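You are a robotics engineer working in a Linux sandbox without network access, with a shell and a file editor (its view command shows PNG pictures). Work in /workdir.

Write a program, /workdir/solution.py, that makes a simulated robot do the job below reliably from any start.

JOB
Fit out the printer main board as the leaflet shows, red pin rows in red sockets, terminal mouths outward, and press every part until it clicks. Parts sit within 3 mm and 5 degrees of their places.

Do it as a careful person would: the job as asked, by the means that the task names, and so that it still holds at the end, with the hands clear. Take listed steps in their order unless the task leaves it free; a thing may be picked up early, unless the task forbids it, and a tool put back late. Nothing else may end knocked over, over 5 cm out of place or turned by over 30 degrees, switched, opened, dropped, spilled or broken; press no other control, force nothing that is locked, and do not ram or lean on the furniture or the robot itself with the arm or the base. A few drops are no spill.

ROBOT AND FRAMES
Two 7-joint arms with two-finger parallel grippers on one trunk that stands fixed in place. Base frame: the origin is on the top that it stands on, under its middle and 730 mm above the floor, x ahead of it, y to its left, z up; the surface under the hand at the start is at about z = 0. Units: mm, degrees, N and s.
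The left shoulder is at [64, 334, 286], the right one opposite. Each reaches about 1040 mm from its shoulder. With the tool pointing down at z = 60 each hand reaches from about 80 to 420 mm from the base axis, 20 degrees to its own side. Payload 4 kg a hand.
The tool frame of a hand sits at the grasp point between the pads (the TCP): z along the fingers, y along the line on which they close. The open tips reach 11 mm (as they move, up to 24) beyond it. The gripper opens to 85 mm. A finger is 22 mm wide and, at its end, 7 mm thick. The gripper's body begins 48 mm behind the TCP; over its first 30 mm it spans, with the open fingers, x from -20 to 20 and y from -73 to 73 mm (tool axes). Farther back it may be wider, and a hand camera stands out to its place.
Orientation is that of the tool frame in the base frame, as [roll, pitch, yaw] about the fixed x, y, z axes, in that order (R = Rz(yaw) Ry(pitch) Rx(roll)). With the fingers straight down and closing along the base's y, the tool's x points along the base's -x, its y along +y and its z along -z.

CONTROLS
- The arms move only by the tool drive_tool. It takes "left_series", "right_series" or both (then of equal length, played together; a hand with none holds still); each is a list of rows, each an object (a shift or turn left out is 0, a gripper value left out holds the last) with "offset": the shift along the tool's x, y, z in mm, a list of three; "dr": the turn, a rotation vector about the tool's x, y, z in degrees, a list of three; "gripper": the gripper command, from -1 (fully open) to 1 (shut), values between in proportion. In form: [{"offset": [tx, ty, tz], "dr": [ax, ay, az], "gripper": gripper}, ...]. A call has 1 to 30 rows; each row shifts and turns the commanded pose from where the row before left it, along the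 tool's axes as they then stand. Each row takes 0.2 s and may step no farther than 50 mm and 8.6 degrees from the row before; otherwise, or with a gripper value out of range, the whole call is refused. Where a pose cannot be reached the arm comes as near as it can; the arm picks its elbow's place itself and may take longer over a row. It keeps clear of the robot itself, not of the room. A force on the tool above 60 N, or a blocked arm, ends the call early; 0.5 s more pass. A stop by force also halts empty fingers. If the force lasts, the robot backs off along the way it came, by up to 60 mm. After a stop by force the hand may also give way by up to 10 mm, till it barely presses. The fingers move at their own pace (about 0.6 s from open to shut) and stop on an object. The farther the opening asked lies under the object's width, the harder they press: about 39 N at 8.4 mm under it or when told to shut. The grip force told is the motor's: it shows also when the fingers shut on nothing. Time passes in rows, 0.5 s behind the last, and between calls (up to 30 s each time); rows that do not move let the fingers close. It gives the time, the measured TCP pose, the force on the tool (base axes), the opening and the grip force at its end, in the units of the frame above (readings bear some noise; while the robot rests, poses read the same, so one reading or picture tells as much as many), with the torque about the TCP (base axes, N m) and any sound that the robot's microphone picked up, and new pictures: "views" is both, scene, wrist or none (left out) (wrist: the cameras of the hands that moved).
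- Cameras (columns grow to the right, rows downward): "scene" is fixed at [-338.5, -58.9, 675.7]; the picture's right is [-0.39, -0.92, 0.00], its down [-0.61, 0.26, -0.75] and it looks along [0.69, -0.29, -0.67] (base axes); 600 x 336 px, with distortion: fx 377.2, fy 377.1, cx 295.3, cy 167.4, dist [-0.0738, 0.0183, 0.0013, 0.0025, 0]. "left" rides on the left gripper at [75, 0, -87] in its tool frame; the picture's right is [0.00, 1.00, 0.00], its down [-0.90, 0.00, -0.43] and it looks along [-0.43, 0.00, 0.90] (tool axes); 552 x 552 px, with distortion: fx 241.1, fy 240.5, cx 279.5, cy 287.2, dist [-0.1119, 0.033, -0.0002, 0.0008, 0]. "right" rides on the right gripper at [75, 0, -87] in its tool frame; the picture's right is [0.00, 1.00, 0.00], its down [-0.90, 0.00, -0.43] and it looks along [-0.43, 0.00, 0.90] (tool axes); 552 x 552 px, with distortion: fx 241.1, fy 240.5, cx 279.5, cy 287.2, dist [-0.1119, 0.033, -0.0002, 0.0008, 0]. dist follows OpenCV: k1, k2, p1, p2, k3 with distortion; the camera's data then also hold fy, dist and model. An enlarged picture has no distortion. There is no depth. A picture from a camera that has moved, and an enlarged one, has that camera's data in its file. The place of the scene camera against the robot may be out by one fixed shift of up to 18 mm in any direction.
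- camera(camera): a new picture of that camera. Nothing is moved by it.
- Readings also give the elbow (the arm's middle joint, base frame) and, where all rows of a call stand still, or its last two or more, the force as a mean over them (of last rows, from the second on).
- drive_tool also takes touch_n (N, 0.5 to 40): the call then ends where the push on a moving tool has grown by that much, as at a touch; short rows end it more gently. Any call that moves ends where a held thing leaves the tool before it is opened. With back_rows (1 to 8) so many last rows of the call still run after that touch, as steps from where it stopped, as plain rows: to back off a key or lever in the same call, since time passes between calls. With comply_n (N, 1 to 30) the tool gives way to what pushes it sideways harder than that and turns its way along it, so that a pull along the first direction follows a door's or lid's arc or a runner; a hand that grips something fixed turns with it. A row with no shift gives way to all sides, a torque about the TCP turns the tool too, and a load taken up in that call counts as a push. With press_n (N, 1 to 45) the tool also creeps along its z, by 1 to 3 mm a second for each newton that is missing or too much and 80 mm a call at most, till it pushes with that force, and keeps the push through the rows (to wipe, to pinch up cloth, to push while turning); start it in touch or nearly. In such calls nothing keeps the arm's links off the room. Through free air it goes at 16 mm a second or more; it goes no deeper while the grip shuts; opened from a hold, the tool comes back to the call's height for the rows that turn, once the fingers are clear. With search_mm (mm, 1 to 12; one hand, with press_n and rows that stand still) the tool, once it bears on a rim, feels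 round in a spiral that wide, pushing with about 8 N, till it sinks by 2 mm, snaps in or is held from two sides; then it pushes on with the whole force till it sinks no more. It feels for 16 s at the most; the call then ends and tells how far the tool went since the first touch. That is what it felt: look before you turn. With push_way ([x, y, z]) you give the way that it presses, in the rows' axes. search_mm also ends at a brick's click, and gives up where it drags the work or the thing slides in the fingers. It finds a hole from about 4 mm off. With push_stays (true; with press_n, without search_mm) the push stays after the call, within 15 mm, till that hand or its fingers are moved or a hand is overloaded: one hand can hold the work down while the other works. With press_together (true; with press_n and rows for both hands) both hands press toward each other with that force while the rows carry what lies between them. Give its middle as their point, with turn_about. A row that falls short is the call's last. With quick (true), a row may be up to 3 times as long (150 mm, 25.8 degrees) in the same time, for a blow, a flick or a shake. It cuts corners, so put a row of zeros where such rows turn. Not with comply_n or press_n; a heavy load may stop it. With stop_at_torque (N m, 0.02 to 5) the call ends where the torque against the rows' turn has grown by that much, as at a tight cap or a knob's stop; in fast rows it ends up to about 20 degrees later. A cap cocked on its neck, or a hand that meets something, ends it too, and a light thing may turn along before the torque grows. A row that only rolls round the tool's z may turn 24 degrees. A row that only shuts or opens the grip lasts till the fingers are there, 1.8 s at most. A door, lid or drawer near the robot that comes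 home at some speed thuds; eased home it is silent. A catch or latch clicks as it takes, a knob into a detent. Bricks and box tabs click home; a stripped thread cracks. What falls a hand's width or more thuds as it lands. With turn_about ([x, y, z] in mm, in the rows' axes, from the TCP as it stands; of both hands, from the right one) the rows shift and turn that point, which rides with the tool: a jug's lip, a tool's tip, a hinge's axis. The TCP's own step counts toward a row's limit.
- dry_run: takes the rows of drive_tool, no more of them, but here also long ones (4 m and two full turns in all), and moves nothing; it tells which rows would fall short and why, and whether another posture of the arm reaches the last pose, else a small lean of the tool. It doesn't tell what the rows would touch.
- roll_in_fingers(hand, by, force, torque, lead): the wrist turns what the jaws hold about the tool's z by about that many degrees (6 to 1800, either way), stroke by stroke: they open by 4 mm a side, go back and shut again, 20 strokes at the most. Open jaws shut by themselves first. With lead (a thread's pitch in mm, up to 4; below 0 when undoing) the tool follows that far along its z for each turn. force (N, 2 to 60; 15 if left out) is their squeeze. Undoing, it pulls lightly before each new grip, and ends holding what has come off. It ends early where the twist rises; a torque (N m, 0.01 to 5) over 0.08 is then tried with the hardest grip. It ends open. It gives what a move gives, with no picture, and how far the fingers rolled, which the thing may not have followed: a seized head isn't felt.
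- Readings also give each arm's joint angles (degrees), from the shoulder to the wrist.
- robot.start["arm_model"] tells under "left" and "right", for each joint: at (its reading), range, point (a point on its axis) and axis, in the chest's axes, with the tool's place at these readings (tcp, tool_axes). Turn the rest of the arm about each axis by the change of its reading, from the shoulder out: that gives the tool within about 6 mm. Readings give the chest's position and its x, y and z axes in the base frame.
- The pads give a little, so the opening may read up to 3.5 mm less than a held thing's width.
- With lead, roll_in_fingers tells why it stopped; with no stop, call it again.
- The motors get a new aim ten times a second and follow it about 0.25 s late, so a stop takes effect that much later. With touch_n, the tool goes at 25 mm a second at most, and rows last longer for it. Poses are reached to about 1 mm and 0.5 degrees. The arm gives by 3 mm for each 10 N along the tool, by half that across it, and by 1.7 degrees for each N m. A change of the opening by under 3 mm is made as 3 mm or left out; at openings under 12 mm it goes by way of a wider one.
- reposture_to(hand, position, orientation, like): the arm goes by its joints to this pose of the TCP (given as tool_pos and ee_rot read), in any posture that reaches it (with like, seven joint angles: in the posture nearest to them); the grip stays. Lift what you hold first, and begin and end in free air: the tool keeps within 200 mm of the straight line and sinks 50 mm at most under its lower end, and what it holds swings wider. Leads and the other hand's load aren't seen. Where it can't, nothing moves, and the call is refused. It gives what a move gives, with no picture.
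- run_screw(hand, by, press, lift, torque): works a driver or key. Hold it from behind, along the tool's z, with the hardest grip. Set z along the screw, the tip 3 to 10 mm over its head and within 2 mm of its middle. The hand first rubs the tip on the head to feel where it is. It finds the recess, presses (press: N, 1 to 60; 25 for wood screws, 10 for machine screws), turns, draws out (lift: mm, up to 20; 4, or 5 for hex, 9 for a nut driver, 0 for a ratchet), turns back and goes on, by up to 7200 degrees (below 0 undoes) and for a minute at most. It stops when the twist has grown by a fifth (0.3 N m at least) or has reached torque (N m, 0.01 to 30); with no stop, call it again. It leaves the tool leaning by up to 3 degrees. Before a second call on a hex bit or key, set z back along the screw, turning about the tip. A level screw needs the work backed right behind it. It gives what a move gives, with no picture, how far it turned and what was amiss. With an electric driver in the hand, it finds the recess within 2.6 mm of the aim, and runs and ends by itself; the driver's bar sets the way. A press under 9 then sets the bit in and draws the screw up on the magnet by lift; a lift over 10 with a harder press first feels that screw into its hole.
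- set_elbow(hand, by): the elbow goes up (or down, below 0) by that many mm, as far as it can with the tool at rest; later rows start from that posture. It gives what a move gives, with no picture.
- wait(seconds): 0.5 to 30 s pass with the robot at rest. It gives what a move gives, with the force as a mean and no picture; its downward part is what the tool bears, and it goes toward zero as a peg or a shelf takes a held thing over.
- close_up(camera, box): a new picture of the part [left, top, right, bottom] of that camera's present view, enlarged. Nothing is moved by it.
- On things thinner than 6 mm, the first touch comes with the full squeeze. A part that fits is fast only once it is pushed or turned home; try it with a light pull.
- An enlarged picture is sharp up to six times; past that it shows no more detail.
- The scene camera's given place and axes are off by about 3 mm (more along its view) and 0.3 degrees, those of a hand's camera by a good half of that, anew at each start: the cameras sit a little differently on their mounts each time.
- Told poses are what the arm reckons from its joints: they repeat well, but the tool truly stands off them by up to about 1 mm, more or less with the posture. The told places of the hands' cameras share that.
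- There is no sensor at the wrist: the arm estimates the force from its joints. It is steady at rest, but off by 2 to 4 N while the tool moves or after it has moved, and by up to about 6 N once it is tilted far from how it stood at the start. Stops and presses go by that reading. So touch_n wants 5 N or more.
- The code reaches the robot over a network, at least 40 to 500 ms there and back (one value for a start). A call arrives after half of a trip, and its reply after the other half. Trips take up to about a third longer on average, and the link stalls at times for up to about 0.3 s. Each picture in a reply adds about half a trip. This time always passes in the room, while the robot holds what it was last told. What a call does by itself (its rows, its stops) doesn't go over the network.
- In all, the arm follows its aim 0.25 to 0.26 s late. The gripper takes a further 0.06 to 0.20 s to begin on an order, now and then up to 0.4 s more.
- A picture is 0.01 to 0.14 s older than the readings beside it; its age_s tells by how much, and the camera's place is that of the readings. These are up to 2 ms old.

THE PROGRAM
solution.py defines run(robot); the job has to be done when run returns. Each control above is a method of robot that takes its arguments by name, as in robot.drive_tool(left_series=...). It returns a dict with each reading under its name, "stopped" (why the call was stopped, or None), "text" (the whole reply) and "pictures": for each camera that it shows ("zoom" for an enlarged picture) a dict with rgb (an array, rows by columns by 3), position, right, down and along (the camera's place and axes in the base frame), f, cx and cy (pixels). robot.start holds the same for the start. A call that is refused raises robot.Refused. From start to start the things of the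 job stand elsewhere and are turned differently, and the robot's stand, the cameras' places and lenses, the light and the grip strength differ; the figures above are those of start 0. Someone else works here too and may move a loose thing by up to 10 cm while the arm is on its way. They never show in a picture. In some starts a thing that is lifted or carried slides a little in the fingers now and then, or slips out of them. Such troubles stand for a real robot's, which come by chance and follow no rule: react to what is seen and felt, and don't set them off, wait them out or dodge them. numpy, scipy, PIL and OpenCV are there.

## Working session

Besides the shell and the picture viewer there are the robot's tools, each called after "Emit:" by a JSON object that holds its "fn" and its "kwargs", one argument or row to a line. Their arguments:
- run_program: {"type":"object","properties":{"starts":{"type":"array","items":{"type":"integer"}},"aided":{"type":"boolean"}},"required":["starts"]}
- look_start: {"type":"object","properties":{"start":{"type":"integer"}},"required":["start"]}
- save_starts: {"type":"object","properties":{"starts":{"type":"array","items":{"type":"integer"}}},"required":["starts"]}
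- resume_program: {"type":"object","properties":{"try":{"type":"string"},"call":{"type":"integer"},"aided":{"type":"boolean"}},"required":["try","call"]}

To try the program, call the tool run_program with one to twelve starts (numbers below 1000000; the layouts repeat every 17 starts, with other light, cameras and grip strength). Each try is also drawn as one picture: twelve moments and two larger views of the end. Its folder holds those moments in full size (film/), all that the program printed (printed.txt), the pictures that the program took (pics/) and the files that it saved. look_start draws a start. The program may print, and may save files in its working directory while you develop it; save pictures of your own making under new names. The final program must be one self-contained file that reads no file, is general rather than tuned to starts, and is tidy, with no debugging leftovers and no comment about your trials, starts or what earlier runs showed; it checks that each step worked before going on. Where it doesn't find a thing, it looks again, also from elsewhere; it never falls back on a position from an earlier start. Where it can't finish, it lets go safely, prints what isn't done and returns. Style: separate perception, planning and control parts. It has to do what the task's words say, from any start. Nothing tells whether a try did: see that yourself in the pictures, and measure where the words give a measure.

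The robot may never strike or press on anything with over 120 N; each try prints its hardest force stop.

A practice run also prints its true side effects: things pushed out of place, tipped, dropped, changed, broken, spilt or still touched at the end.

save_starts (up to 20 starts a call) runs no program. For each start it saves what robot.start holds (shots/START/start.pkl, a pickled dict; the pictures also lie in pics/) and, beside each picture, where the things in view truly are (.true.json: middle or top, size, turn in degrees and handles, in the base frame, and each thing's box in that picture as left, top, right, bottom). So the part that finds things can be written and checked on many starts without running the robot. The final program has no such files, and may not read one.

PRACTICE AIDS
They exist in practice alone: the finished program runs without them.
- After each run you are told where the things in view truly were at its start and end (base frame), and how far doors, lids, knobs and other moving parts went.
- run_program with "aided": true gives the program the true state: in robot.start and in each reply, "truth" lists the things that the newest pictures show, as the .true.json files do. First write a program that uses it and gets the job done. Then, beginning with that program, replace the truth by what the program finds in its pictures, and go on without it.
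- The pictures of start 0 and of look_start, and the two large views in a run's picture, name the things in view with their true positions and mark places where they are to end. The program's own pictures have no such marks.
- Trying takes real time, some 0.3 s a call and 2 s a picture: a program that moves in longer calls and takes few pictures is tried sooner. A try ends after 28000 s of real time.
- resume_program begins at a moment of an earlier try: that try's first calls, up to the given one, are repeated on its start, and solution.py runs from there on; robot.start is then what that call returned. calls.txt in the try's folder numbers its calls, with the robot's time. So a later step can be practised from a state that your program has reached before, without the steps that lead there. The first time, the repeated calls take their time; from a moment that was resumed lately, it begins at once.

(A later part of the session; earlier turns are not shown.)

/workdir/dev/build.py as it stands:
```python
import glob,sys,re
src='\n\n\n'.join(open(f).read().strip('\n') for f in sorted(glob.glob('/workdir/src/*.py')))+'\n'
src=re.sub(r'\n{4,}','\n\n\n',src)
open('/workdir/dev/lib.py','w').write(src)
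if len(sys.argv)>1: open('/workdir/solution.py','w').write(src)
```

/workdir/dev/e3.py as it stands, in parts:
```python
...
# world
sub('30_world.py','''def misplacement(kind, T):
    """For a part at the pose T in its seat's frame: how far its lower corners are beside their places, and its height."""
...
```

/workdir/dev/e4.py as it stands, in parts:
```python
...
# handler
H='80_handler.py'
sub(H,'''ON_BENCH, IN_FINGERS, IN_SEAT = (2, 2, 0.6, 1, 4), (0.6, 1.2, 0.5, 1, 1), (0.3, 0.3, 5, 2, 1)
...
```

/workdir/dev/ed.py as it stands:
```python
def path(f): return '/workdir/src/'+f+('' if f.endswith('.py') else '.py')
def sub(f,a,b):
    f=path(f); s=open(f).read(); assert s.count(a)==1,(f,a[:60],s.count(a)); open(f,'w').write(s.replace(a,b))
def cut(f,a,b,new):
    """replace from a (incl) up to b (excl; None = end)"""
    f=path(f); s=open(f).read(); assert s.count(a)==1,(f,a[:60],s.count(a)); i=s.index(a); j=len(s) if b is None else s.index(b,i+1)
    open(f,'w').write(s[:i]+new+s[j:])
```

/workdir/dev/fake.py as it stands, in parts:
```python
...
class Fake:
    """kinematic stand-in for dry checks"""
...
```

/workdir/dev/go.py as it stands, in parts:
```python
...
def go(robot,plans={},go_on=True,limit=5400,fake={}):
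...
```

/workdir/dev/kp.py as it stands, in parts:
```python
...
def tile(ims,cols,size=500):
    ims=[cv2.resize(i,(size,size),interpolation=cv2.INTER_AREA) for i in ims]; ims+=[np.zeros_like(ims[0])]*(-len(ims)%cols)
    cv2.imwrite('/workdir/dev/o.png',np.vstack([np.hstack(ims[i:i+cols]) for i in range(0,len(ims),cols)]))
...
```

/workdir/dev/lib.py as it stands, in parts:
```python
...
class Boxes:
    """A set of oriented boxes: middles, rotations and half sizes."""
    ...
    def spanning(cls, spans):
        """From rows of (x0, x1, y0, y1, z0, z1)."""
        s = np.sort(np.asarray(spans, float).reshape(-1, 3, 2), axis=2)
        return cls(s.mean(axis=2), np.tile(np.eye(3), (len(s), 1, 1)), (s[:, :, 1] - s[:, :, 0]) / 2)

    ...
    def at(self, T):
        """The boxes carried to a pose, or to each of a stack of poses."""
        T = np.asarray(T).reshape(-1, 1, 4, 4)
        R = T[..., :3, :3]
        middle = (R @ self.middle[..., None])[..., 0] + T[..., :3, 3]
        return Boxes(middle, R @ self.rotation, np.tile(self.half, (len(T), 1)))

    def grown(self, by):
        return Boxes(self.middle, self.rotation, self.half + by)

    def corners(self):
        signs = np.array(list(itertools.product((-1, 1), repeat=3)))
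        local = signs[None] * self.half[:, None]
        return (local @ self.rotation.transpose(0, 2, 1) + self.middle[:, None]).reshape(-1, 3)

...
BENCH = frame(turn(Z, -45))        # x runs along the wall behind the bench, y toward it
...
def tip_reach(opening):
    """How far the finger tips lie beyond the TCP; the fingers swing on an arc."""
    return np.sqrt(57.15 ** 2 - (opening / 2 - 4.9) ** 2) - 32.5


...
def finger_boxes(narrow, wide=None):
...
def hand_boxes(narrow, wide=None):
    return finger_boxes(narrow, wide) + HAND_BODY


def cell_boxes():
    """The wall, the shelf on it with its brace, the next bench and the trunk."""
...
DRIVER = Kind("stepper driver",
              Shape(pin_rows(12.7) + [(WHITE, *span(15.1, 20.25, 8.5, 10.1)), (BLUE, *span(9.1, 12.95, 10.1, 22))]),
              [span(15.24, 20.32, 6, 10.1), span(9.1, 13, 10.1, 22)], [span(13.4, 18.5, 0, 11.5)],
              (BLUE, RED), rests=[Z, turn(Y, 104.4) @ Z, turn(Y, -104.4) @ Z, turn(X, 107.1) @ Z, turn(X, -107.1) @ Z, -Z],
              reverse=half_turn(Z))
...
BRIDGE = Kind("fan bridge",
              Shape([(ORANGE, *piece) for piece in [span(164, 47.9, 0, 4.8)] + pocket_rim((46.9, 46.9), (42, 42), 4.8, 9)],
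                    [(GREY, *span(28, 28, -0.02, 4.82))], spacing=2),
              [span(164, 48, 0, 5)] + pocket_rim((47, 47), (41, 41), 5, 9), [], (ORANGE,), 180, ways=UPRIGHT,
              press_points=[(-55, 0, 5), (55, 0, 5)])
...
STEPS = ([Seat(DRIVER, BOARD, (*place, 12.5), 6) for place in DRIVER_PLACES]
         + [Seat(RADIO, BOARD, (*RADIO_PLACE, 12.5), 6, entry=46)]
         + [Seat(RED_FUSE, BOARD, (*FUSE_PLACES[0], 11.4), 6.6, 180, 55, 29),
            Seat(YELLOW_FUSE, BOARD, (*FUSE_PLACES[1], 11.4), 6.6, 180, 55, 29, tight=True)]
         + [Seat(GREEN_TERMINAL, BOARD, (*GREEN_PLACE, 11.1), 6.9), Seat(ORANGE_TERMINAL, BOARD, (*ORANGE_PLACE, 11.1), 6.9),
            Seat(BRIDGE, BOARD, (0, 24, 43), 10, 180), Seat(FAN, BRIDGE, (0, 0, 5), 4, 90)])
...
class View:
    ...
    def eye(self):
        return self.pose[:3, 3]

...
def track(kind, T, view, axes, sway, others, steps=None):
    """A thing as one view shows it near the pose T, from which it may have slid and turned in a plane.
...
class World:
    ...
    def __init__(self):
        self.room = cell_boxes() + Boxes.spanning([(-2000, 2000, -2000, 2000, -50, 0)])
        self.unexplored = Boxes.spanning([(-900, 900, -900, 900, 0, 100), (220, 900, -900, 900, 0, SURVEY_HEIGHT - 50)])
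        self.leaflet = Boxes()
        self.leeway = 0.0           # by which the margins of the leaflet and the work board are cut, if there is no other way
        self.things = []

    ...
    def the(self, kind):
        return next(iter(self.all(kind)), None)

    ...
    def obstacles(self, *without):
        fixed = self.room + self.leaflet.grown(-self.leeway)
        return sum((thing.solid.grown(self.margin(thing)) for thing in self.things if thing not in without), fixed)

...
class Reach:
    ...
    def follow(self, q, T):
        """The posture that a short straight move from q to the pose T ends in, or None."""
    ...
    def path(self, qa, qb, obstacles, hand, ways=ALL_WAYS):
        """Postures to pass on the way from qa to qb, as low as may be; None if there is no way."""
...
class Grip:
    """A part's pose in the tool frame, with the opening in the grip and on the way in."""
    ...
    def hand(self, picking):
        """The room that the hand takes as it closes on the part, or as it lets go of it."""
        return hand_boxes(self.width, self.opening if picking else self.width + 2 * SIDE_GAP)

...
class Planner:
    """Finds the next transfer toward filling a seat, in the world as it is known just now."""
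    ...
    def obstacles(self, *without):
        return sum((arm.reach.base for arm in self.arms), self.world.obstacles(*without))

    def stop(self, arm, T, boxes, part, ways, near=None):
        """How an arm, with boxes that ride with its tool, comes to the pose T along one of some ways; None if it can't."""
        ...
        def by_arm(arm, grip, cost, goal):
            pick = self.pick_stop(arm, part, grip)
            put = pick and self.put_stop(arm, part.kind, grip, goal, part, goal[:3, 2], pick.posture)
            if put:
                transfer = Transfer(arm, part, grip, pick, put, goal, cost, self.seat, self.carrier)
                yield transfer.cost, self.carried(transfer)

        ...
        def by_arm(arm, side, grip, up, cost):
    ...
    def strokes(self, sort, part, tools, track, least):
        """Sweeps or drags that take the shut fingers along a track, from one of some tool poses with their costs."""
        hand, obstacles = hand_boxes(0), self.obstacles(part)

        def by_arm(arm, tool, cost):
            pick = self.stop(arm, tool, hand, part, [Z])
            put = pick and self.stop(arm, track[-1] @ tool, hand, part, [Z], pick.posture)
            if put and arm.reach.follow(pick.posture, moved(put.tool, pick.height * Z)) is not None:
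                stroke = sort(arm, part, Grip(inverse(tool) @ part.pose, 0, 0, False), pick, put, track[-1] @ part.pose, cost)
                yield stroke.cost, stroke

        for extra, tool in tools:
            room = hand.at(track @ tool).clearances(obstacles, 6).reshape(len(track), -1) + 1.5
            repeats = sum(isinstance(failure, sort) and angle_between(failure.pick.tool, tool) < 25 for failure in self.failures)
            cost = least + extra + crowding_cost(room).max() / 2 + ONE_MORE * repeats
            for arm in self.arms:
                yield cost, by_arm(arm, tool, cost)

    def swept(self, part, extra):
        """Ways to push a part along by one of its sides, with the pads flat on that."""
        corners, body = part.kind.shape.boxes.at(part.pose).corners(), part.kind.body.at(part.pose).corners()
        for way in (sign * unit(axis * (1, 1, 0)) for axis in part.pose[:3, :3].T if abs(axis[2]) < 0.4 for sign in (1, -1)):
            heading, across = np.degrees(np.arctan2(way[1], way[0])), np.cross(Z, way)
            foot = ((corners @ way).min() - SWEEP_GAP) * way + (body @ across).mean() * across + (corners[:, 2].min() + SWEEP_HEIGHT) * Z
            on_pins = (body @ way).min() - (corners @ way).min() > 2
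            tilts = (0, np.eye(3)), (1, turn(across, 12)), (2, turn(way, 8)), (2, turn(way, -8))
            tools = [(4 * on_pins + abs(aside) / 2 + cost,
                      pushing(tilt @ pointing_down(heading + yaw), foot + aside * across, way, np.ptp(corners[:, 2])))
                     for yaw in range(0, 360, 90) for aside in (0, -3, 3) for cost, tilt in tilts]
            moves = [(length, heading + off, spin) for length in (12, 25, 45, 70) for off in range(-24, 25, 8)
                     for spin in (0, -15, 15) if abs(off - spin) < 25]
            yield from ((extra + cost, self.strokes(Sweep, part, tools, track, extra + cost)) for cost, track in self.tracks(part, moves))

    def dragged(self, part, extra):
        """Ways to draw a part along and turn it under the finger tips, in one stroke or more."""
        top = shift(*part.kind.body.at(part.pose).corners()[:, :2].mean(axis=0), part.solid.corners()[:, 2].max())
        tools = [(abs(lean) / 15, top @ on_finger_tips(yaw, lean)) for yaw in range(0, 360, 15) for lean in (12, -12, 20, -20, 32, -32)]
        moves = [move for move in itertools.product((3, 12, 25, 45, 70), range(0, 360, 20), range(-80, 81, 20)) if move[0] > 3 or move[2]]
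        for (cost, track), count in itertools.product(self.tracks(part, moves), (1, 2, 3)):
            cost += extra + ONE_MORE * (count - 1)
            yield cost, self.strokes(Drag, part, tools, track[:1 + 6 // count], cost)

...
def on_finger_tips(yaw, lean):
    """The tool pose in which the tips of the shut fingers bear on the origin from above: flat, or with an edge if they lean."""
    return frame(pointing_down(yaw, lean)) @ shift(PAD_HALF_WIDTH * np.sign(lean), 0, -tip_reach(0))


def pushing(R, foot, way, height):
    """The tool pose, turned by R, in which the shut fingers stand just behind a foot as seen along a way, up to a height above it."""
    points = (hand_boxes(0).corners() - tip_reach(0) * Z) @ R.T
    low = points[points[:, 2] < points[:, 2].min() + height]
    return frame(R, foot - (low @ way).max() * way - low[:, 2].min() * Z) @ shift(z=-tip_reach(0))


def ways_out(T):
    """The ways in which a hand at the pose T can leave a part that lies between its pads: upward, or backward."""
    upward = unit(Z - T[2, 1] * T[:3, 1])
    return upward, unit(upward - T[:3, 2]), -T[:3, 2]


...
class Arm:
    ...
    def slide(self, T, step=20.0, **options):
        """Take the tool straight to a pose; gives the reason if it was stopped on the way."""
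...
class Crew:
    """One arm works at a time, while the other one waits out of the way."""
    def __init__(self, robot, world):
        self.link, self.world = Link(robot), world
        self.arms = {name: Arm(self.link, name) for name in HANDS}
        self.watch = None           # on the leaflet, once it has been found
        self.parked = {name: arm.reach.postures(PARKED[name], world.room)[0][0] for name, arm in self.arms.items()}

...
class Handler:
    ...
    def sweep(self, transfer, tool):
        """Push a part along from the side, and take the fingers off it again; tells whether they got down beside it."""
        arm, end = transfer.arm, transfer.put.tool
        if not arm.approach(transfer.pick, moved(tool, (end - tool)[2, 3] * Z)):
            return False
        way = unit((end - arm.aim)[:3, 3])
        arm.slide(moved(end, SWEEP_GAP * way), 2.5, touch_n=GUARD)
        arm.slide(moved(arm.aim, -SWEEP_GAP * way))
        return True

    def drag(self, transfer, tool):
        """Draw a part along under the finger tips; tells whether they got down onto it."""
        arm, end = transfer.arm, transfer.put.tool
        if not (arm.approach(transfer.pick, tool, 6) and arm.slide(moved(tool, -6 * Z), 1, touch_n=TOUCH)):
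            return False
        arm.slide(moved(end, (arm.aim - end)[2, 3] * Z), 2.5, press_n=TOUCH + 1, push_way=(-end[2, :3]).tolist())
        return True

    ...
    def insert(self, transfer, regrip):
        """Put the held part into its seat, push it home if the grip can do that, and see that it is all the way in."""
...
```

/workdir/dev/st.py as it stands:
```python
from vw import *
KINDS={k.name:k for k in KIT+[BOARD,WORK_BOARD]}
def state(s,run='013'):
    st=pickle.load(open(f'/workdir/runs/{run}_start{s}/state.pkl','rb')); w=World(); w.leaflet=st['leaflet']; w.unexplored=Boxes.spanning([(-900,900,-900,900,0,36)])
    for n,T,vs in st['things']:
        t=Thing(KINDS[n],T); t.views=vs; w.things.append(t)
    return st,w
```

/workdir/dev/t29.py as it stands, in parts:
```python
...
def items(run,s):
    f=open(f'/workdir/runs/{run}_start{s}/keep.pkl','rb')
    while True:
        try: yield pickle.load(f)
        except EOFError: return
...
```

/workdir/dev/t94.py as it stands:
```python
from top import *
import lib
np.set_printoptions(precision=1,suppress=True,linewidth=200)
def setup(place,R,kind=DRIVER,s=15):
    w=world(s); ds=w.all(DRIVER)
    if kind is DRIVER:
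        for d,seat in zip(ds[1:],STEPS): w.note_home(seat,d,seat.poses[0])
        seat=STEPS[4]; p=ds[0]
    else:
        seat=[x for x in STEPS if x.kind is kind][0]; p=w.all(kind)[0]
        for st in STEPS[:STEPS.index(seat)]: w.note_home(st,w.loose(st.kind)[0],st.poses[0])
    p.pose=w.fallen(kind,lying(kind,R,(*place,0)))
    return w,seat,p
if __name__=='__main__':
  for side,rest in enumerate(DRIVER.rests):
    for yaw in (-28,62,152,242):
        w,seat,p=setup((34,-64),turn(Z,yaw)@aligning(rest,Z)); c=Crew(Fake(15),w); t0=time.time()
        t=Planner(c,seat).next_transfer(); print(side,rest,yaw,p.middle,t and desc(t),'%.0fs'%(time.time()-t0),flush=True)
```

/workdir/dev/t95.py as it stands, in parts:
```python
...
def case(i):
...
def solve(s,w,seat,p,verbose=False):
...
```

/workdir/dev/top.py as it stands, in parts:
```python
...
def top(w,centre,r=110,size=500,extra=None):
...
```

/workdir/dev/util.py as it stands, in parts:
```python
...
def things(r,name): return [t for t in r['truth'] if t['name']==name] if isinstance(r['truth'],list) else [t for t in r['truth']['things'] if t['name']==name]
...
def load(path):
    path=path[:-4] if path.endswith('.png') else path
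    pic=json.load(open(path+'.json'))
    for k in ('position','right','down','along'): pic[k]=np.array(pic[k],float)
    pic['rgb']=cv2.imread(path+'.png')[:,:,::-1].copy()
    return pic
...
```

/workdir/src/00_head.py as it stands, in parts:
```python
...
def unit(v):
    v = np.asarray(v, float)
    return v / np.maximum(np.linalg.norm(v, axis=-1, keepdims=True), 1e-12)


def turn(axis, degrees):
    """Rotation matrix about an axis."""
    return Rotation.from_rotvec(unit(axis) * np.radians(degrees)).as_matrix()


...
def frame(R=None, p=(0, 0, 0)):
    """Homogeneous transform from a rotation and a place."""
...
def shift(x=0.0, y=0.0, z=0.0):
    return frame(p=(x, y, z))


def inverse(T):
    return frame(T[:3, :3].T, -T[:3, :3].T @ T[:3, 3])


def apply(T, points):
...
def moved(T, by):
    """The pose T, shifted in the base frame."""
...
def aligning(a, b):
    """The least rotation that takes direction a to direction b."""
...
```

```bash
cd /workdir/dev; export OMP_NUM_THREADS=1; cat > e20.py <<'E'
from ed import *
cut('55_plan','''        def by_arm(arm, tool, cost):
            pick = self.stop(arm, tool, hand, part, [Z])''','''        for extra, tool in tools:
            room = hand.at(track''','''        def by_arm(arm, tool, cost):
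            for way in (Z, -tool[:3, 2]):
                pick = self.stop(arm, tool, hand, part, [way])
                put = pick and self.stop(arm, track[-1] @ tool, hand, part, [way], pick.posture)
                if put and arm.reach.follow(pick.posture, moved(put.tool, put.height * way)) is not None:
                    stroke = sort(arm, part, Grip(inverse(tool) @ part.pose, 0, 0, False), pick, put, track[-1] @ part.pose, cost)
                    yield stroke.cost, stroke
                    return

''')
sub('55_plan','''            tilts = (0, np.eye(3)), (1, turn(across, 12)), (2, turn(way, 8)), (2, turn(way, -8))
''','''            tilts = [(0, np.eye(3)), (1, turn(across, 12)), (2, turn(way, 8)), (2, turn(way, -8))]
            tilts += [(5 + lean / 10, turn(axis, lean)) for axis in (way, -way, across, -across) for lean in (24, 36, 48)]
''')
sub('55_plan','''        tools = [(abs(lean) / 15, top @ on_finger_tips(yaw, lean)) for yaw in range(0, 360, 15) for lean in (12, -12, 20, -20, 32, -32)]
''','''        tools = [(lean / 15, top @ on_finger_tips(yaw, sign * lean))
                 for yaw in range(0, 360, 15) for lean in (12, 20, 32, 46) for sign in (1, -1)]
''')
cut('55_plan','''    points = (hand_boxes(0).corners() - tip_reach(0) * Z) @ R.T''','''

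def ways_out(T):''','''    corners = (finger_boxes(0).corners().reshape(-1, 8, 3) - tip_reach(0) * Z) @ R.T
    points = np.linspace(corners[:, :, None], corners[:, None], 16).reshape(-1, 3)
    low = points[points[:, 2] < points[:, 2].min() + height]
    front = low[low @ way > (low @ way).max() - 0.3].mean(axis=0)
    return frame(R, foot - (*front[:2], low[:, 2].min())) @ shift(z=-tip_reach(0))
''')
sub('80_handler','''        way = unit((end - arm.aim)[:3, 3])
''','''        way, arm.stop = unit((end - arm.aim)[:3, 3]), transfer.put
''')
sub('80_handler','''        arm.slide(moved(end, (arm.aim - end)[2, 3] * Z), 2.5, press_n''','''        arm.stop = transfer.put
        arm.slide(moved(end, (arm.aim - end)[2, 3] * Z), 2.5, press_n''')
E
python3 e20.py && python3 build.py && sed -i 's/for side,rest in enumerate(DRIVER.rests):/for side,rest in list(enumerate(DRIVER.rests))[1:3]:/' t94.py && (timeout 550 python3 t94.py > a.txt 2>&1 &) ; timeout 550 python3 t95.py 118 240 342 27 107 | cut -c1-300; cat a.txt
```

```text
118 BAD 5 fan 44 70 20 97s t90 l SWEEP 12mm 0deg w0 s90 -36>-36 [30 77] c66.9 | L2 t90 l SWEEP 12mm 0deg w0 s90 48>48 [18 78] c66.6 | t90 l SWEEP 12mm 0deg w0 s90 48>48 [ 6 79] c66.6
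240 OK  14 yellow_fuse 42 -52 2 11s t87 l SWEEP 43mm 15deg w0 s63 -24>-24 [  2 -73] c70.9 | t87 l w19 s38 49>-37 board c17.0
342 OK  11 red_fuse 318 -128 2 4s t87 l DRAG 69mm 20deg w0 s108 -32>-32 [ 395 -142] c70.2 | t87 r w19 s120 -33>-27 [530 -83] c31.3 | t87 l w19 s23 64>-23 board c16.2
27 OK  0 yellow_fuse 218 -134 2 8s t87 l DRAG 70mm 0deg w0 s113 -32>-32 [ 151 -131] c68.2 | t87 r w19 s30 57>-30 board c14.4
107 BAD 1 yellow_fuse 68 -25 2 18s 
1 [ 1.   0.  -0.2] -28 [ 34.  -64.    7.1] None 10s
1 [ 1.   0.  -0.2] 62 [ 34.  -64.    7.1] None 7s
1 [ 1.   0.  -0.2] 152 [ 34.  -64.    7.1] t104 l DRAG 9mm 7deg w0 s60 46>46 [ 61 -31] c76.4 8s
1 [ 1.   0.  -0.2] 242 [ 34.  -64.    7.1] None 6s
2 [-1.   0.  -0.2] -28 [ 34.  -64.    7.1] t104 l DRAG 9mm 7deg w0 s60 46>46 [ 61 -31] c76.4 7s
2 [-1.   0.  -0.2] 62 [ 34.  -64.    7.1] None 7s
2 [-1.   0.  -0.2] 152 [ 34.  -64.    7.1] None 10s
2 [-1.   0.  -0.2] 242 [ 34.  -64.    7.1] None 7s
```

```bash
cd /workdir/dev; export OMP_NUM_THREADS=1; cat > t97.py <<'E'
from t94 import *
from kp import tile
ims=[]
for side,yaw in ((1,-28),(1,62)):
    w,seat,p=setup((34,-64),turn(Z,yaw)@aligning(DRIVER.rests[side],Z)); c=Crew(Fake(15),w); P=Planner(c,seat)
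    m=apply(inverse(BENCH),p.middle); ims.append(top(w,m,80,500,cell_boxes()[4:]))
    orig=P.tracks
    def tr(part,moves):
        r=orig(part,moves); print(' tracks',len(moves),[(round(float(c),1),apply(inverse(BENCH),apply(t[-1],p.middle))[:2].round().tolist()) for c,t in r][:12]); return r
    P.tracks=tr
    for nm,g in (('sweep',P.swept(p,0)),('drag',P.dragged(p,0))):
        for cost,gen in g:
            if not np.isfinite(cost): continue
            opts=[(c,x) for c,x in gen if np.isfinite(c)]
            ok=sum(1 for c,x in opts for _ in x)
            print('  ',nm,round(cost,1),'free tools',len(opts)//2,'stops',ok)
tile(ims,2,500)
E
timeout 550 python3 t97.py
```

```text
 tracks 68 [(3.8, [72.0, 3.0]), (4.0, [71.0, -10.0]), (4.2, [69.0, -9.0]), (4.3, [69.0, 4.0]), (4.6, [75.0, 23.0]), (5.0, [69.0, 24.0]), (5.1, [67.0, -10.0]), (5.2, [69.0, 24.0]), (5.2, [68.0, 49.0]), (5.2, [68.0, 49.0]), (inf, [71.0, -9.0]), (inf, [69.0, -9.0])]
   sweep 3.8 free tools 0 stops 0
   sweep 4.0 free tools 0 stops 0
   sweep 4.2 free tools 0 stops 0
   sweep 4.3 free tools 0 stops 0
   sweep 4.6 free tools 0 stops 0
   sweep 5.0 free tools 0 stops 0
   sweep 5.1 free tools 0 stops 0
   sweep 5.2 free tools 0 stops 0
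   sweep 5.2 free tools 0 stops 0
   sweep 5.2 free tools 0 stops 0
 tracks 68 [(3.6, [70.0, -66.0]), (3.7, [64.0, -66.0]), (3.8, [71.0, -91.0]), (3.9, [76.0, -66.0]), (4.0, [61.0, -91.0]), (4.2, [71.0, -91.0]), (4.4, [70.0, -46.0]), (4.6, [71.0, -33.0]), (4.7, [61.0, -91.0]), (inf, [68.0, -33.0]), (inf, [70.0, -33.0]), (inf, [68.0, -33.0])]
   sweep 3.6 free tools 0 stops 0
   sweep 3.7 free tools 0 stops 0
   sweep 3.8 free tools 0 stops 0
   sweep 3.9 free tools 0 stops 0
   sweep 4.0 free tools 0 stops 0
   sweep 4.2 free tools 0 stops 0
   sweep 4.4 free tools 0 stops 0
   sweep 4.6 free tools 0 stops 0
   sweep 4.7 free tools 0 stops 0
 tracks 68 []
 tracks 68 []
 tracks 792 [(3.6, [65.0, -66.0]), (3.7, [76.0, -46.0]), (3.7, [70.0, -25.0]), (3.8, [67.0, -47.0]), (3.8, [68.0, -34.0]), (3.8, [69.0, -25.0]), (3.9, [76.0, -31.0]), (3.9, [65.0, -67.0]), (4.0, [63.0, -91.0]), (4.0, [67.0, -46.0]), (4.0, [72.0, -33.0]), (4.0, [63.0, -92.0])]
   drag 3.6 free tools 0 stops 0
   drag 7.6 free tools 0 stops 0
   drag 11.6 free tools 0 stops 0
   drag 3.7 free tools 0 stops 0
   drag 7.7 free tools 0 stops 0
   drag 11.7 free tools 0 stops 0
   drag 3.7 free tools 0 stops 0
   drag 7.7 free tools 0 stops 0
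   drag 11.7 free tools 0 stops 0
   drag 3.8 free tools 0 stops 0
   drag 7.8 free tools 0 stops 0
   drag 11.8 free tools 0 stops 0
   drag 3.8 free tools 0 stops 0
   drag 7.8 free tools 0 stops 0
   drag 11.8 free tools 0 stops 0
   drag 3.8 free tools 0 stops 0
   drag 7.8 free tools 0 stops 0
   drag 11.8 free tools 0 stops 0
   drag 3.9 free tools 0 stops 0
   drag 7.9 free tools 0 stops 0
   drag 11.9 free tools 0 stops 0
   drag 3.9 free tools 0 stops 0
   drag 7.9 free tools 0 stops 0
   drag 11.9 free tools 0 stops 0
   drag 4.0 free tools 0 stops 0
   drag 8.0 free tools 0 stops 0
   drag 12.0 free tools 0 stops 0
   drag 4.0 free tools 0 stops 0
   drag 8.0 free tools 0 stops 0
   drag 12.0 free tools 0 stops 0
   drag 4.0 free tools 0 stops 0
   drag 8.0 free tools 0 stops 0
   drag 12.0 free tools 0 stops 0
   drag 4.0 free tools 0 stops 0
   drag 8.0 free tools 0 stops 0
   drag 12.0 free tools 0 stops 0
 tracks 68 []
 tracks 68 [(inf, [80.0, -16.0]), (inf, [79.0, -15.0]), (inf, [78.0, -13.0]), (inf, [78.0, -13.0])]
 tracks 68 [(4.6, [61.0, -91.0]), (5.2, [61.0, -91.0]), (inf, [68.0, -33.0]), (inf, [68.0, -33.0]), (inf, [71.0, -33.0]), (inf, [71.0, -33.0]), (inf, [70.0, -33.0]), (inf, [70.0, -33.0]), (inf, [73.0, -33.0]), (inf, [73.0, -33.0]), (inf, [74.0, -32.0]), (inf, [75.0, -32.0])]
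   sweep 4.6 free tools 0 stops 0
   sweep 5.2 free tools 0 stops 0
 tracks 68 [(inf, [71.0, -9.0]), (inf, [71.0, -9.0]), (inf, [69.0, -9.0]), (inf, [69.0, -9.0]), (inf, [67.0, -9.0]), (inf, [68.0, -9.0]), (inf, [66.0, -10.0]), (inf, [72.0, 4.0]), (inf, [73.0, 4.0]), (inf, [69.0, 4.0]), (inf, [69.0, 4.0]), (inf, [66.0, 4.0])]
 tracks 792 [(4.2, [63.0, -91.0]), (4.3, [75.0, -32.0]), (4.4, [75.0, -46.0]), (4.5, [72.0, -33.0]), (4.5, [65.0, -66.0]), (4.6, [63.0, -91.0]), (4.8, [63.0, -92.0]), (4.8, [72.0, -34.0]), (5.4, [62.0, -92.0]), (5.7, [72.0, -23.0]), (5.8, [72.0, -22.0]), (6.0, [71.0, -24.0])]
   drag 4.2 free tools 0 stops 0
   drag 8.2 free tools 0 stops 0
   drag 12.2 free tools 0 stops 0
   drag 4.3 free tools 0 stops 0
   drag 8.3 free tools 0 stops 0
   drag 12.3 free tools 0 stops 0
   drag 4.4 free tools 0 stops 0
   drag 8.4 free tools 0 stops 0
   drag 12.4 free tools 0 stops 0
   drag 4.5 free tools 0 stops 0
   drag 8.5 free tools 0 stops 0
   drag 12.5 free tools 0 stops 0
   drag 4.5 free tools 0 stops 0
   drag 8.5 free tools 0 stops 0
   drag 12.5 free tools 0 stops 0
   drag 4.6 free tools 0 stops 0
   drag 8.6 free tools 0 stops 0
   drag 12.6 free tools 0 stops 0
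   drag 4.8 free tools 0 stops 0
   drag 8.8 free tools 0 stops 0
   drag 12.8 free tools 0 stops 0
   drag 4.8 free tools 0 stops 0
   drag 8.8 free tools 0 stops 0
   drag 12.8 free tools 0 stops 0
   drag 5.4 free tools 0 stops 0
   drag 9.4 free tools 0 stops 0
   drag 13.4 free tools 0 stops 0
   drag 5.7 free tools 0 stops 0
   drag 9.7 free tools 0 stops 0
   drag 13.7 free tools 0 stops 0
   drag 5.8 free tools 0 stops 0
   drag 9.8 free tools 0 stops 0
   drag 13.8 free tools 0 stops 0
   drag 6.0 free tools 0 stops 0
   drag 10.0 free tools 0 stops 0
   drag 14.0 free tools 0 stops 0
```

View /workdir/dev/o.png

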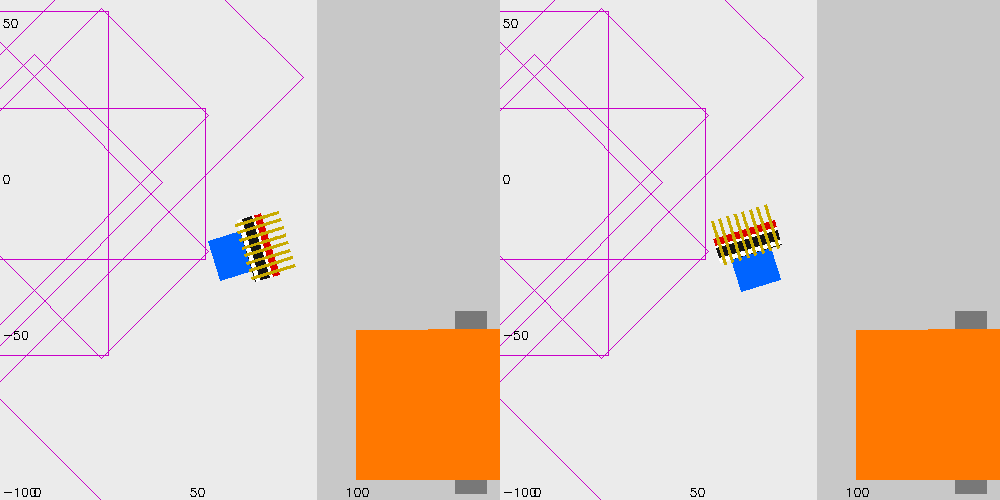

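```bash
cd /workdir/dev; export OMP_NUM_THREADS=1; cat > t98.py <<'E'
from t94 import *
import t95
mode=sys.argv[1]
def relax(w):
    if 'a' in mode: w.room=cell_boxes().grown(-3)+Boxes.spanning([(-2000,2000,-2000,2000,-50,0)])
    if 'b' in mode: w.things.remove(w.the(BRIDGE))
for side,yaw in ((1,-28),(1,62),(1,152),(1,242)):
    w,seat,p=setup((34,-64),turn(Z,yaw)@aligning(DRIVER.rests[side],Z)); relax(w); t0=time.time()
    print(mode,side,yaw,t95.solve(15,w,seat,p),'%.0fs'%(time.time()-t0),flush=True)
s,w,seat,p=t95.case(107); relax(w); print(mode,107,t95.solve(s,w,seat,p))
E
(timeout 550 python3 t98.py a > a.txt 2>&1 &) ; timeout 550 python3 t98.py b > b.txt 2>&1; sleep 30; cut -c1-260 a.txt b.txt
```

```text
a 1 -28 (True, ['t104 l ROUGH tl12 w28 s142 -38>-38 [210  26] c38.3', 't104 l w20 s68 -37>62 [201  21] c14.6', 't0 l w13 s0 -0>0 board c2.8']) 3s
a 1 62 (True, ['t104 l ROUGH tl0 w32 s92 -24>-24 [122  31] c39.4', 't104 l w20 s165 61>55 [162  30] c27.1', 't104 l w20 s60 -44>54 [122  20] c13.9', 't0 l w13 s0 -0>-0 board c2.6']) 3s
a 1 152 (True, ['t104 l ROUGH tl0 w26 s83 -24>-24 [195  11] c40.2', 't104 l w20 s75 -29>63 [200  22] c15.6', 't0 l w13 s0 -0>0 board c2.8']) 2s
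a 1 242 (True, ['t104 l ROUGH tl-0 w32 s115 -24>-24 [127  11] c38.4', 't104 l w20 s112 8>8 [204  10] c23.3', 't104 l w20 s60 -44>54 [200  19] c14.3', 't0 l w13 s0 0>-0 board c2.7']) 3s
a 107 (False, [])
b 1 -28 (True, ['t104 l ROUGH tl0 w24 s150 48>48 [167  29] c37.0', 't104 l w20 s105 1>1 [209  28] c23.0', 't104 l w20 s60 -44>54 [201  19] c14.0', 't0 l w13 s0 0>-0 board c2.7']) 4s
b 1 62 (False, []) 17s
b 1 152 (True, ['t104 l DRAG 9mm 7deg w0 s60 -46>-46 [ 61 -31] c76.2', 't104 l w20 s53 52>-41 [163  21] c21.2', 't0 l w13 s0 0>0 board c2.7']) 8s
b 1 242 (False, []) 18s
b 107 (False, [])
```

```bash
cd /workdir/dev; export OMP_NUM_THREADS=1; grep -n "\.room\b" ../src/*.py; cat > e21.py <<'E'
from ed import *
sub('30_world','''        self.room = cell_boxes() + Boxes.spanning([(-2000, 2000, -2000, 2000, -50, 0)])
''','''        self.cell, self.bench = cell_boxes(), Boxes.spanning([(-2000, 2000, -2000, 2000, -50, 0)])
''')
sub('30_world','by which the margins of the leaflet and the work board are cut, if there is no other way','by which the margins of cell, leaflet and work board are cut, if there is no other way')
sub('30_world','fixed = self.room + self.leaflet.grown(-self.leeway)','fixed = self.bench + (self.cell + self.leaflet).grown(-self.leeway)')
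sub('65_crew','world.room)','world.obstacles())')
E
python3 e21.py && python3 build.py; cat sw.py; echo ------; cat stub.py; echo -----; cat go.py
```

```text
../src/30_world.py:28:        self.room = cell_boxes() + Boxes.spanning([(-2000, 2000, -2000, 2000, -50, 0)])
../src/30_world.py:90:        fixed = self.room + self.leaflet.grown(-self.leeway)
../src/65_crew.py:12:        self.parked = {name: arm.reach.postures(PARKED[name], world.room)[0][0] for name, arm in self.arms.items()}
import sys; sys.path.insert(0,'/workdir/dev')
from go import *
import go as G
def sweeps(robot):
    def fill(f,seat):
        fails=[]
        for k in range(4 if 'fuse' in seat.kind.name else 2):
            try:
                f.scout.provide(seat.kind); f.world.settle(); P=Planner(f.crew,seat,fails); part=f.world.loose(seat.kind)[0]
                t=cheapest([(0,P.swept(part,0))])
                if not t: print(seat.kind.name,'none'); return
                fails.append(t); before=part.pose; way=unit((t.put.tool-t.pick.tool)[:3,3])
                msg='%s %s way in part %s tool %s'%(seat.kind.name[:6],desc(t),(way@before[:3,:3]).round(1),(way@t.pick.tool[:3,:3]).round(1))
                f.handler.carry_out(t,True)
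                print(msg,'-> off %.1f mm %.0f deg'%(np.linalg.norm(part.middle-apply(t.goal,part.kind.shape.middle)),angle_between(part.pose,t.goal)))
            except Setback as e: print(msg,'SETBACK',e); f.scout.note_astray(e.astray)
    Fitter.fill=fill
    go(robot,{3:[7,6,8],4:[6,7,0],1:[7,9,5],11:[6,7]})
------
import sys; sys.path.insert(0,'/workdir/dev')
from go import go
def run(robot): go(robot, go_on=False, limit=9000)
-----
"""dev runner: the real program with logging"""
import sys; sys.path.insert(0,'/workdir/dev')
from log import *
from t_plan import desc
import copy,traceback
def which(robot):
    for n in range(17):
        s=pickle.load(open(f'/workdir/shots/{n}/start.pkl','rb'))
        if np.allclose(s['left_tool_pos'],robot.start['left_tool_pos'],atol=0.3) and np.allclose(s['right_tool_pos'],robot.start['right_tool_pos'],atol=0.3): return n
def slim(v):
    v=copy.copy(v); v.__dict__.pop('smooth',None); v.rgb=cv2.imencode('.jpg',v.rgb,[1,97])[1]; return v
def go(robot,plans={},go_on=True,limit=5400,fake={}):
    f=Fitter(robot); s=which(robot); c=f.crew; steps=STEPS
    if s in plans:
        w,c=restore(robot,s); f.world,f.crew=w,c; f.scout=Scout(c); f.handler=Handler(c,f.scout); steps=[STEPS[i] for i in plans[s]]
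        f.survey=lambda:[c.rise(a) for a in c.arms.values()]
    if s in fake:
        b=w.the(BOARD); b.pose=moved(b.pose@frame(turn(Z,fake[s][2])),(*fake[s][:2],0))
    tr=Trace(c); tr.limit=limit; tap=Tap(c.link); keep=open('keep.pkl','wb')
    def dump(*x): pickle.dump((tr.n,)+x,keep); keep.flush()
    track0,rec0,mis0,next0,fill0,init0=lib.track,lib.recognise,lib.misplacement,Planner.next_transfer,f.fill,Setback.__init__
    def track(kind,T,view,axes,sway,others,steps=None):
        r=track0(kind,T,view,axes,sway,others,steps); dump('track',kind.name,T,slim(view),axes,sway,others,r.pose,r.match,r.support)
        tr.say('track',kind.name,'m %.2f s %.2f'%(r.match,r.support),'' if r.as_expected else 'FAIL','step',pose6(inverse(T)@r.pose),tap.err(kind,r.pose)+' pre '+tap.err(kind,T)[4:]); return r
    def rec(kind,views,place,others=Boxes()):
        r=rec0(kind,views,place,others); dump('rec',kind.name,place,[slim(v) for v in views],others,r.pose,r.match,r.support)
        tr.say('rec',kind.name,len(views),bench(place),'m %.2f s %.2f'%(r.match,r.support),r.clear,tap.err(kind,r.pose)); return r
    def mis(kind,T):
        r=mis0(kind,T)
        if r[0]<15 and abs(r[1])<30: tr.say('rel',pose6(T),'aside %.2f'%r[0])
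        return r
    def nxt(p):
        t0=time.process_time(); t=next0(p); tr.say('PLAN',p.seat.kind.name,t and t.part.kind.name,t and desc(t),t and bench(t.part.middle),'%.0fs'%(time.process_time()-t0))
        dump('plan',STEPS.index(p.seat),[(x.kind.name,x.pose,x.seat and STEPS.index(x.seat)) for x in f.world.things],f.world.leaflet); return t
    hm0=LeafletWatch.has_moved
    def hm(W,v):
        T=W.pose; b=W.best(v,1,T,0,0)[1]; r=hm0(W,v); tr.say('LEAFLET MOVED' if r else 'leaflet','%.2f ref %.2f'%(b,np.mean(W.patterns[1]!=0)),*((bench(T[:3,3]),bench(W.pose[:3,3]),angle_between(T,W.pose)) if r else ())); return r
    LeafletWatch.has_moved=hm
    fs0=lib.find_shifted
    def fs(*a):
        r=fs0(*a); tr.say('SHIFTED m %.2f s %.2f'%(r.match,r.support),tap.err(BOARD,r.pose),'pre',tap.err(BOARD,a[1])); return r
    lib.find_shifted=fs
    def init(e,m,*a): init0(e,m,*a); tr.say('SETBACK',m)
    lib.track,lib.recognise,lib.misplacement,Planner.next_transfer,Setback.__init__=track,rec,mis,nxt,init
    try:
        if f.survey():
            for seat in steps:
                if seat.carrier is BRIDGE and not f.is_filled(STEPS[-2]): break
                f.fill(seat); tr.say('SEAT',seat.kind.name,f.is_filled(seat))
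                if not f.is_filled(seat) and not go_on: break
    except Exception: tr.say(traceback.format_exc()); print(traceback.format_exc()[-600:])
    finally: f.finish()
    print('layout',s,'calls',tr.n,'t %.0f cpu %.0f real %.0f'%(c.link.readings['t'],time.process_time(),time.time()-tr.t0))
```

Emit:
{"fn": "save_starts", "kwargs": {
  "starts": [2055]
}}

```text
shots/2055: start.pkl, pics/000_scene.true.json, pics/000_right.true.json, pics/000_left.true.json
```

```bash
cd /workdir; sed -n 440,520p runs/039_start2055/calls.txt | awk '{printf "%s:%s:%s ", $1,$2,substr($4,1,3)}'; cat dev/log.py; cat > solution.py <<'E'
import sys; sys.path.insert(0,'/workdir/dev')
import pickle
import go as G
class Wrap:
    def __init__(s,robot):
        s.r=robot; s.Refused=robot.Refused
        s.start={**pickle.load(open('/workdir/shots/2055/start.pkl','rb')),**{k:v for k,v in robot.start.items() if k!='pictures'}}
    def __getattr__(s,k): return getattr(s.r,k)
def run(robot):
    G.which=lambda r:None
    G.STEPS=G.STEPS[:7]
    G.go(Wrap(robot), go_on=False, limit=9000)
E
```

```text
440:981.7:cam 441:999.4:cam 442:1002.9:rep 443:1005.1:rep 444:1005.2:clo 445:1005.5:cam 446:1008.1:rep 447:1008.3:clo 448:1011.0:rep 449:1013.5:rep 450:1015.3:rep 451:1015.4:clo 452:1016.9:cam 453:1033.4:cam 454:1035.6:rep 455:1038.5:rep 456:1038.7:clo 457:1039.0:cam 458:1041.6:rep 459:1041.7:clo 460:1044.3:rep 461:1048.3:rep 462:1050.3:rep 463:1050.4:clo 464:1051.8:cam 465:1068.5:cam 466:1071.1:rep 467:1073.5:rep 468:1073.7:clo 469:1074.0:cam 470:1076.3:rep 471:1076.5:clo 472:1078.6:rep 473:1082.0:rep 474:1083.3:rep 475:1083.5:clo 476:1086.8:cam 477:1104.7:cam 478:1107.6:rep 479:1109.6:rep 480:1109.8:clo 481:1110.1:cam 482:1112.6:rep 483:1112.8:clo 484:1115.1:rep 485:1116.3:rep 486:1119.7:rep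 487:1121.0:rep 488:1121.1:clo 489:1122.6:cam 490:1139.3:cam 491:1142.6:rep 492:1145.0:rep 493:1145.1:clo 494:1145.4:cam 495:1148.0:rep 496:1148.1:clo 497:1150.5:rep 498:1153.9:rep 499:1155.8:rep 500:1155.9:clo 501:1159.2:cam 502:1175.7:cam 503:1177.8:rep 504:1180.0:rep 505:1182.4:rep 506:1182.6:clo 507:1182.9:cam 508:1185.5:rep 509:1185.7:clo 510:1188.3:rep 511:1192.3:rep 512:1195.0:rep 513:1195.1:clo 514:1196.6:cam 515:1213.5:cam 516:1216.0:rep 517:1220.1:rep 518:1220.2:clo 519:1220.6:cam 520:1222.8:rep """dev logging helpers"""
import sys; sys.path.insert(0,'/workdir/dev')
import lib
from lib import *
import pickle,time
np.set_printoptions(precision=1,suppress=True,linewidth=170)
NAMES={'stepper driver':'stepper driver','radio module':'radio module','red fuse':'board fuse','yellow fuse':'board fuse','green terminal':'terminal block','orange terminal':'terminal block','fan bridge':'fan bridge','fan':'driver fan','main board':'printer main board','work board':'small work board'}
class Tap:
    def __init__(s,link):
        s.link=link; s.truth=link.robot.start.get('truth') or []; s.n=0; call=link.call
        def call2(c,**k):
            r=call(c,**k); s.n+=1
            if r.get('truth'): s.truth=r['truth']
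            return r
        link.call=call2
    def err(s,kind,T):
        m=apply(T,kind.shape.middle); c=[t for t in s.truth if t['name']==NAMES[kind.name]]
        if not c: return 'no truth'
        t=min(c,key=lambda t:np.linalg.norm(m-t['centre']))
        return 'err %s tilt %.0f/%d'%(m-t['centre'],np.degrees(np.arccos(np.clip(T[2,2],-1,1))),t['tilt'])
def bench(p): return apply(inverse(BENCH),p).round()
class Trace:
    """writes every call to trace.txt"""
    def __init__(s,crew,name='trace.txt'):
        s.f=open(name,'w'); link=crew.link; call=link.call; s.n=0; s.crew=crew; s.t0=time.time(); s.texts=open('texts.txt','w')
        s.limit=1e9
        def call2(c,**k):
            if time.time()-s.t0>s.limit: s.limit=1e9; raise TimeoutError('real time limit')
            try: r=call(c,**k)
            except link.robot.Refused as e:
                s.say('REFUSED',c,k.get('hand'),np.round(k.get('like',[])),str(e)[:150]); raise
            s.n+=1
            h=k.get('hand') or k.get('camera') or ('left' if 'left_series' in k else 'right')
            if h=='scene': h='left'
            rows=k.get(h+'_series'); what=''
            if rows: what='%d rows %s g%s'%(len(rows),np.round(np.sum([x.get('offset',[0,0,0]) for x in rows],axis=0),2),[round(x['gripper'],2) for x in rows if 'gripper' in x])
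            opts={a:b for a,b in k.items() if a not in('left_series','right_series','hand','position','orientation','like','camera')}
            R=link.readings
            s.f.write('%d t%.1f r%.0f %s %s %s %s -> p%s F%s gap %.1f %s\n'%(s.n,R['t'],time.time()-s.t0,c[:9],h[0],what,opts or '',np.array(R[h+'_tool_pos']),np.array(R[h+'_contact_force']),R[h+'_finger_gap'],'' if c=='close_up' else r.get('stopped') or ''))
            extra={a:b for a,b in r.items() if not a.startswith(('left','right','chest')) and a not in('t','text','pictures','stopped','truth')}
            if extra: s.f.write('    %s\n'%extra)
            s.texts.write('--- %d\n%s\n'%(s.n,r['text'])); s.f.flush(); s.texts.flush()
            return r
        link.call=call2
    def say(s,*a): s.f.write('  # '+' '.join(str(x) for x in a)+'\n'); s.f.flush()
def pose6(T): return '%s %s'%(np.round(T[:3,3],2).tolist(),np.round(Rotation.from_matrix(T[:3,:3]).as_rotvec(degrees=True),1).tolist())
def restore(robot,s):
    from st import state
    from t_plan import world
    w=world(s); c=Crew(robot,w)
    if s==9: errs={h:e[0] for h,e in state(9)[0]['arms'].items()}
    else:
        cal={**pickle.load(open('/workdir/dev/cal_0.pkl','rb')),**pickle.load(open('/workdir/dev/cal_8.pkl','rb'))}; errs={h:cal[s,h][0] for h in HANDS}
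    for h,a in c.arms.items(): a.mount_error=errs[h]
    return w,c
```

Emit:
{"fn": "resume_program", "kwargs": {
  "try": "039_start2055",
  "call": 452,
  "aided": true
}}

```text
start 2055: the program ran to its end; ended at 3010 s after 1003 calls; force stops 0; side effects: none; picture: runs/041_start2055/film.png
truly, at the start (base frame, mm): printer main board middle [263.0, -249.0, 39.0], turned -45.0 degrees; stepper driver middle [111.0, -40.0, 19.0], turned -4.0 degrees; stepper driver middle [159.0, 20.0, 7.0], turned 13.0 degrees; stepper driver middle [275.0, -112.0, 11.0], turned 44.0 degrees; stepper driver middle [174.0, -104.0, 19.0], turned 37.0 degrees; stepper driver middle [86.0, -87.0, 19.0], turned -55.0 degrees; radio module middle [173.0, -41.0, 19.0], turned 116.0 degrees; board fuse middle [401.0, -226.0, 2.0], turned 20.0 degrees; board fuse middle [366.0, -372.0, 14.0], turned 20.0 degrees; terminal block middle [341.0, -200.0, 19.0], turned 104.0 degrees; terminal block middle [217.0, -434.0, 7.0], turned -83.0 degrees; fan bridge middle [81.0, -180.0, 26.0], turned -45.0 degrees; driver fan middle [280.0, -482.0, 7.0], turned 18.0 degrees; main board leaflet middle [510.0, -177.0, 133.0], turned -46.0 degrees
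truly, at the end (base frame, mm): printer main board middle [261.0, -244.0, 39.0], turned -43.0 degrees; stepper driver middle [260.0, -210.0, 36.0], turned -43.0 degrees; stepper driver middle [157.0, -126.0, 23.0], turned -120.0 degrees; stepper driver middle [278.0, -226.0, 36.0], turned -43.0 degrees; stepper driver middle [243.0, -193.0, 36.0], turned -43.0 degrees; radio module middle [173.0, -42.0, 19.0], turned 117.0 degrees; board fuse middle [401.0, -226.0, 2.0], turned 20.0 degrees; board fuse middle [366.0, -373.0, 14.0], turned 20.0 degrees; terminal block middle [341.0, -201.0, 19.0], turned 104.0 degrees; terminal block middle [217.0, -434.0, 7.0], turned -83.0 degrees; fan bridge middle [81.0, -181.0, 26.0], turned -45.0 degrees; driver fan middle [280.0, -482.0, 7.0], turned 18.0 degrees
Setback: the stepper driver does not go into its seat.
Setback: the stepper driver is not home in its seat.
Setback: the stepper driver is not home in its seat.
Setback: the main board is not where it was.
Setback: the main board is not where it was.
Setback: the main board is not where it was.
Setback: the main board is not where it was.
Setback: the main board is not where it was.
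Setback: the main board is not where it was.
Setback: the main board is not where it was.
Setback: the stepper driver is not home in its seat.
Setback: the main board is not where it was.
Setback: the main board is not where it was.
Setback: the main board is not where it was.
Setback: the main board is not where it was.
Setback: the main board is not where it was.
Setback: the main board is not where it was.
Setback: the main board is not where it was.
Setback: the stepper driver did not come up with the fingers.
Setback: the main board is not where it was.
Not fitted: stepper driver, stepper driver, stepper driver, stepper driver, stepper driver, radio module, red fuse, yellow fuse, green terminal, orange terminal, fan bridge, fan.
layout None calls 1001 t 3010 cpu 383 real 3956
```

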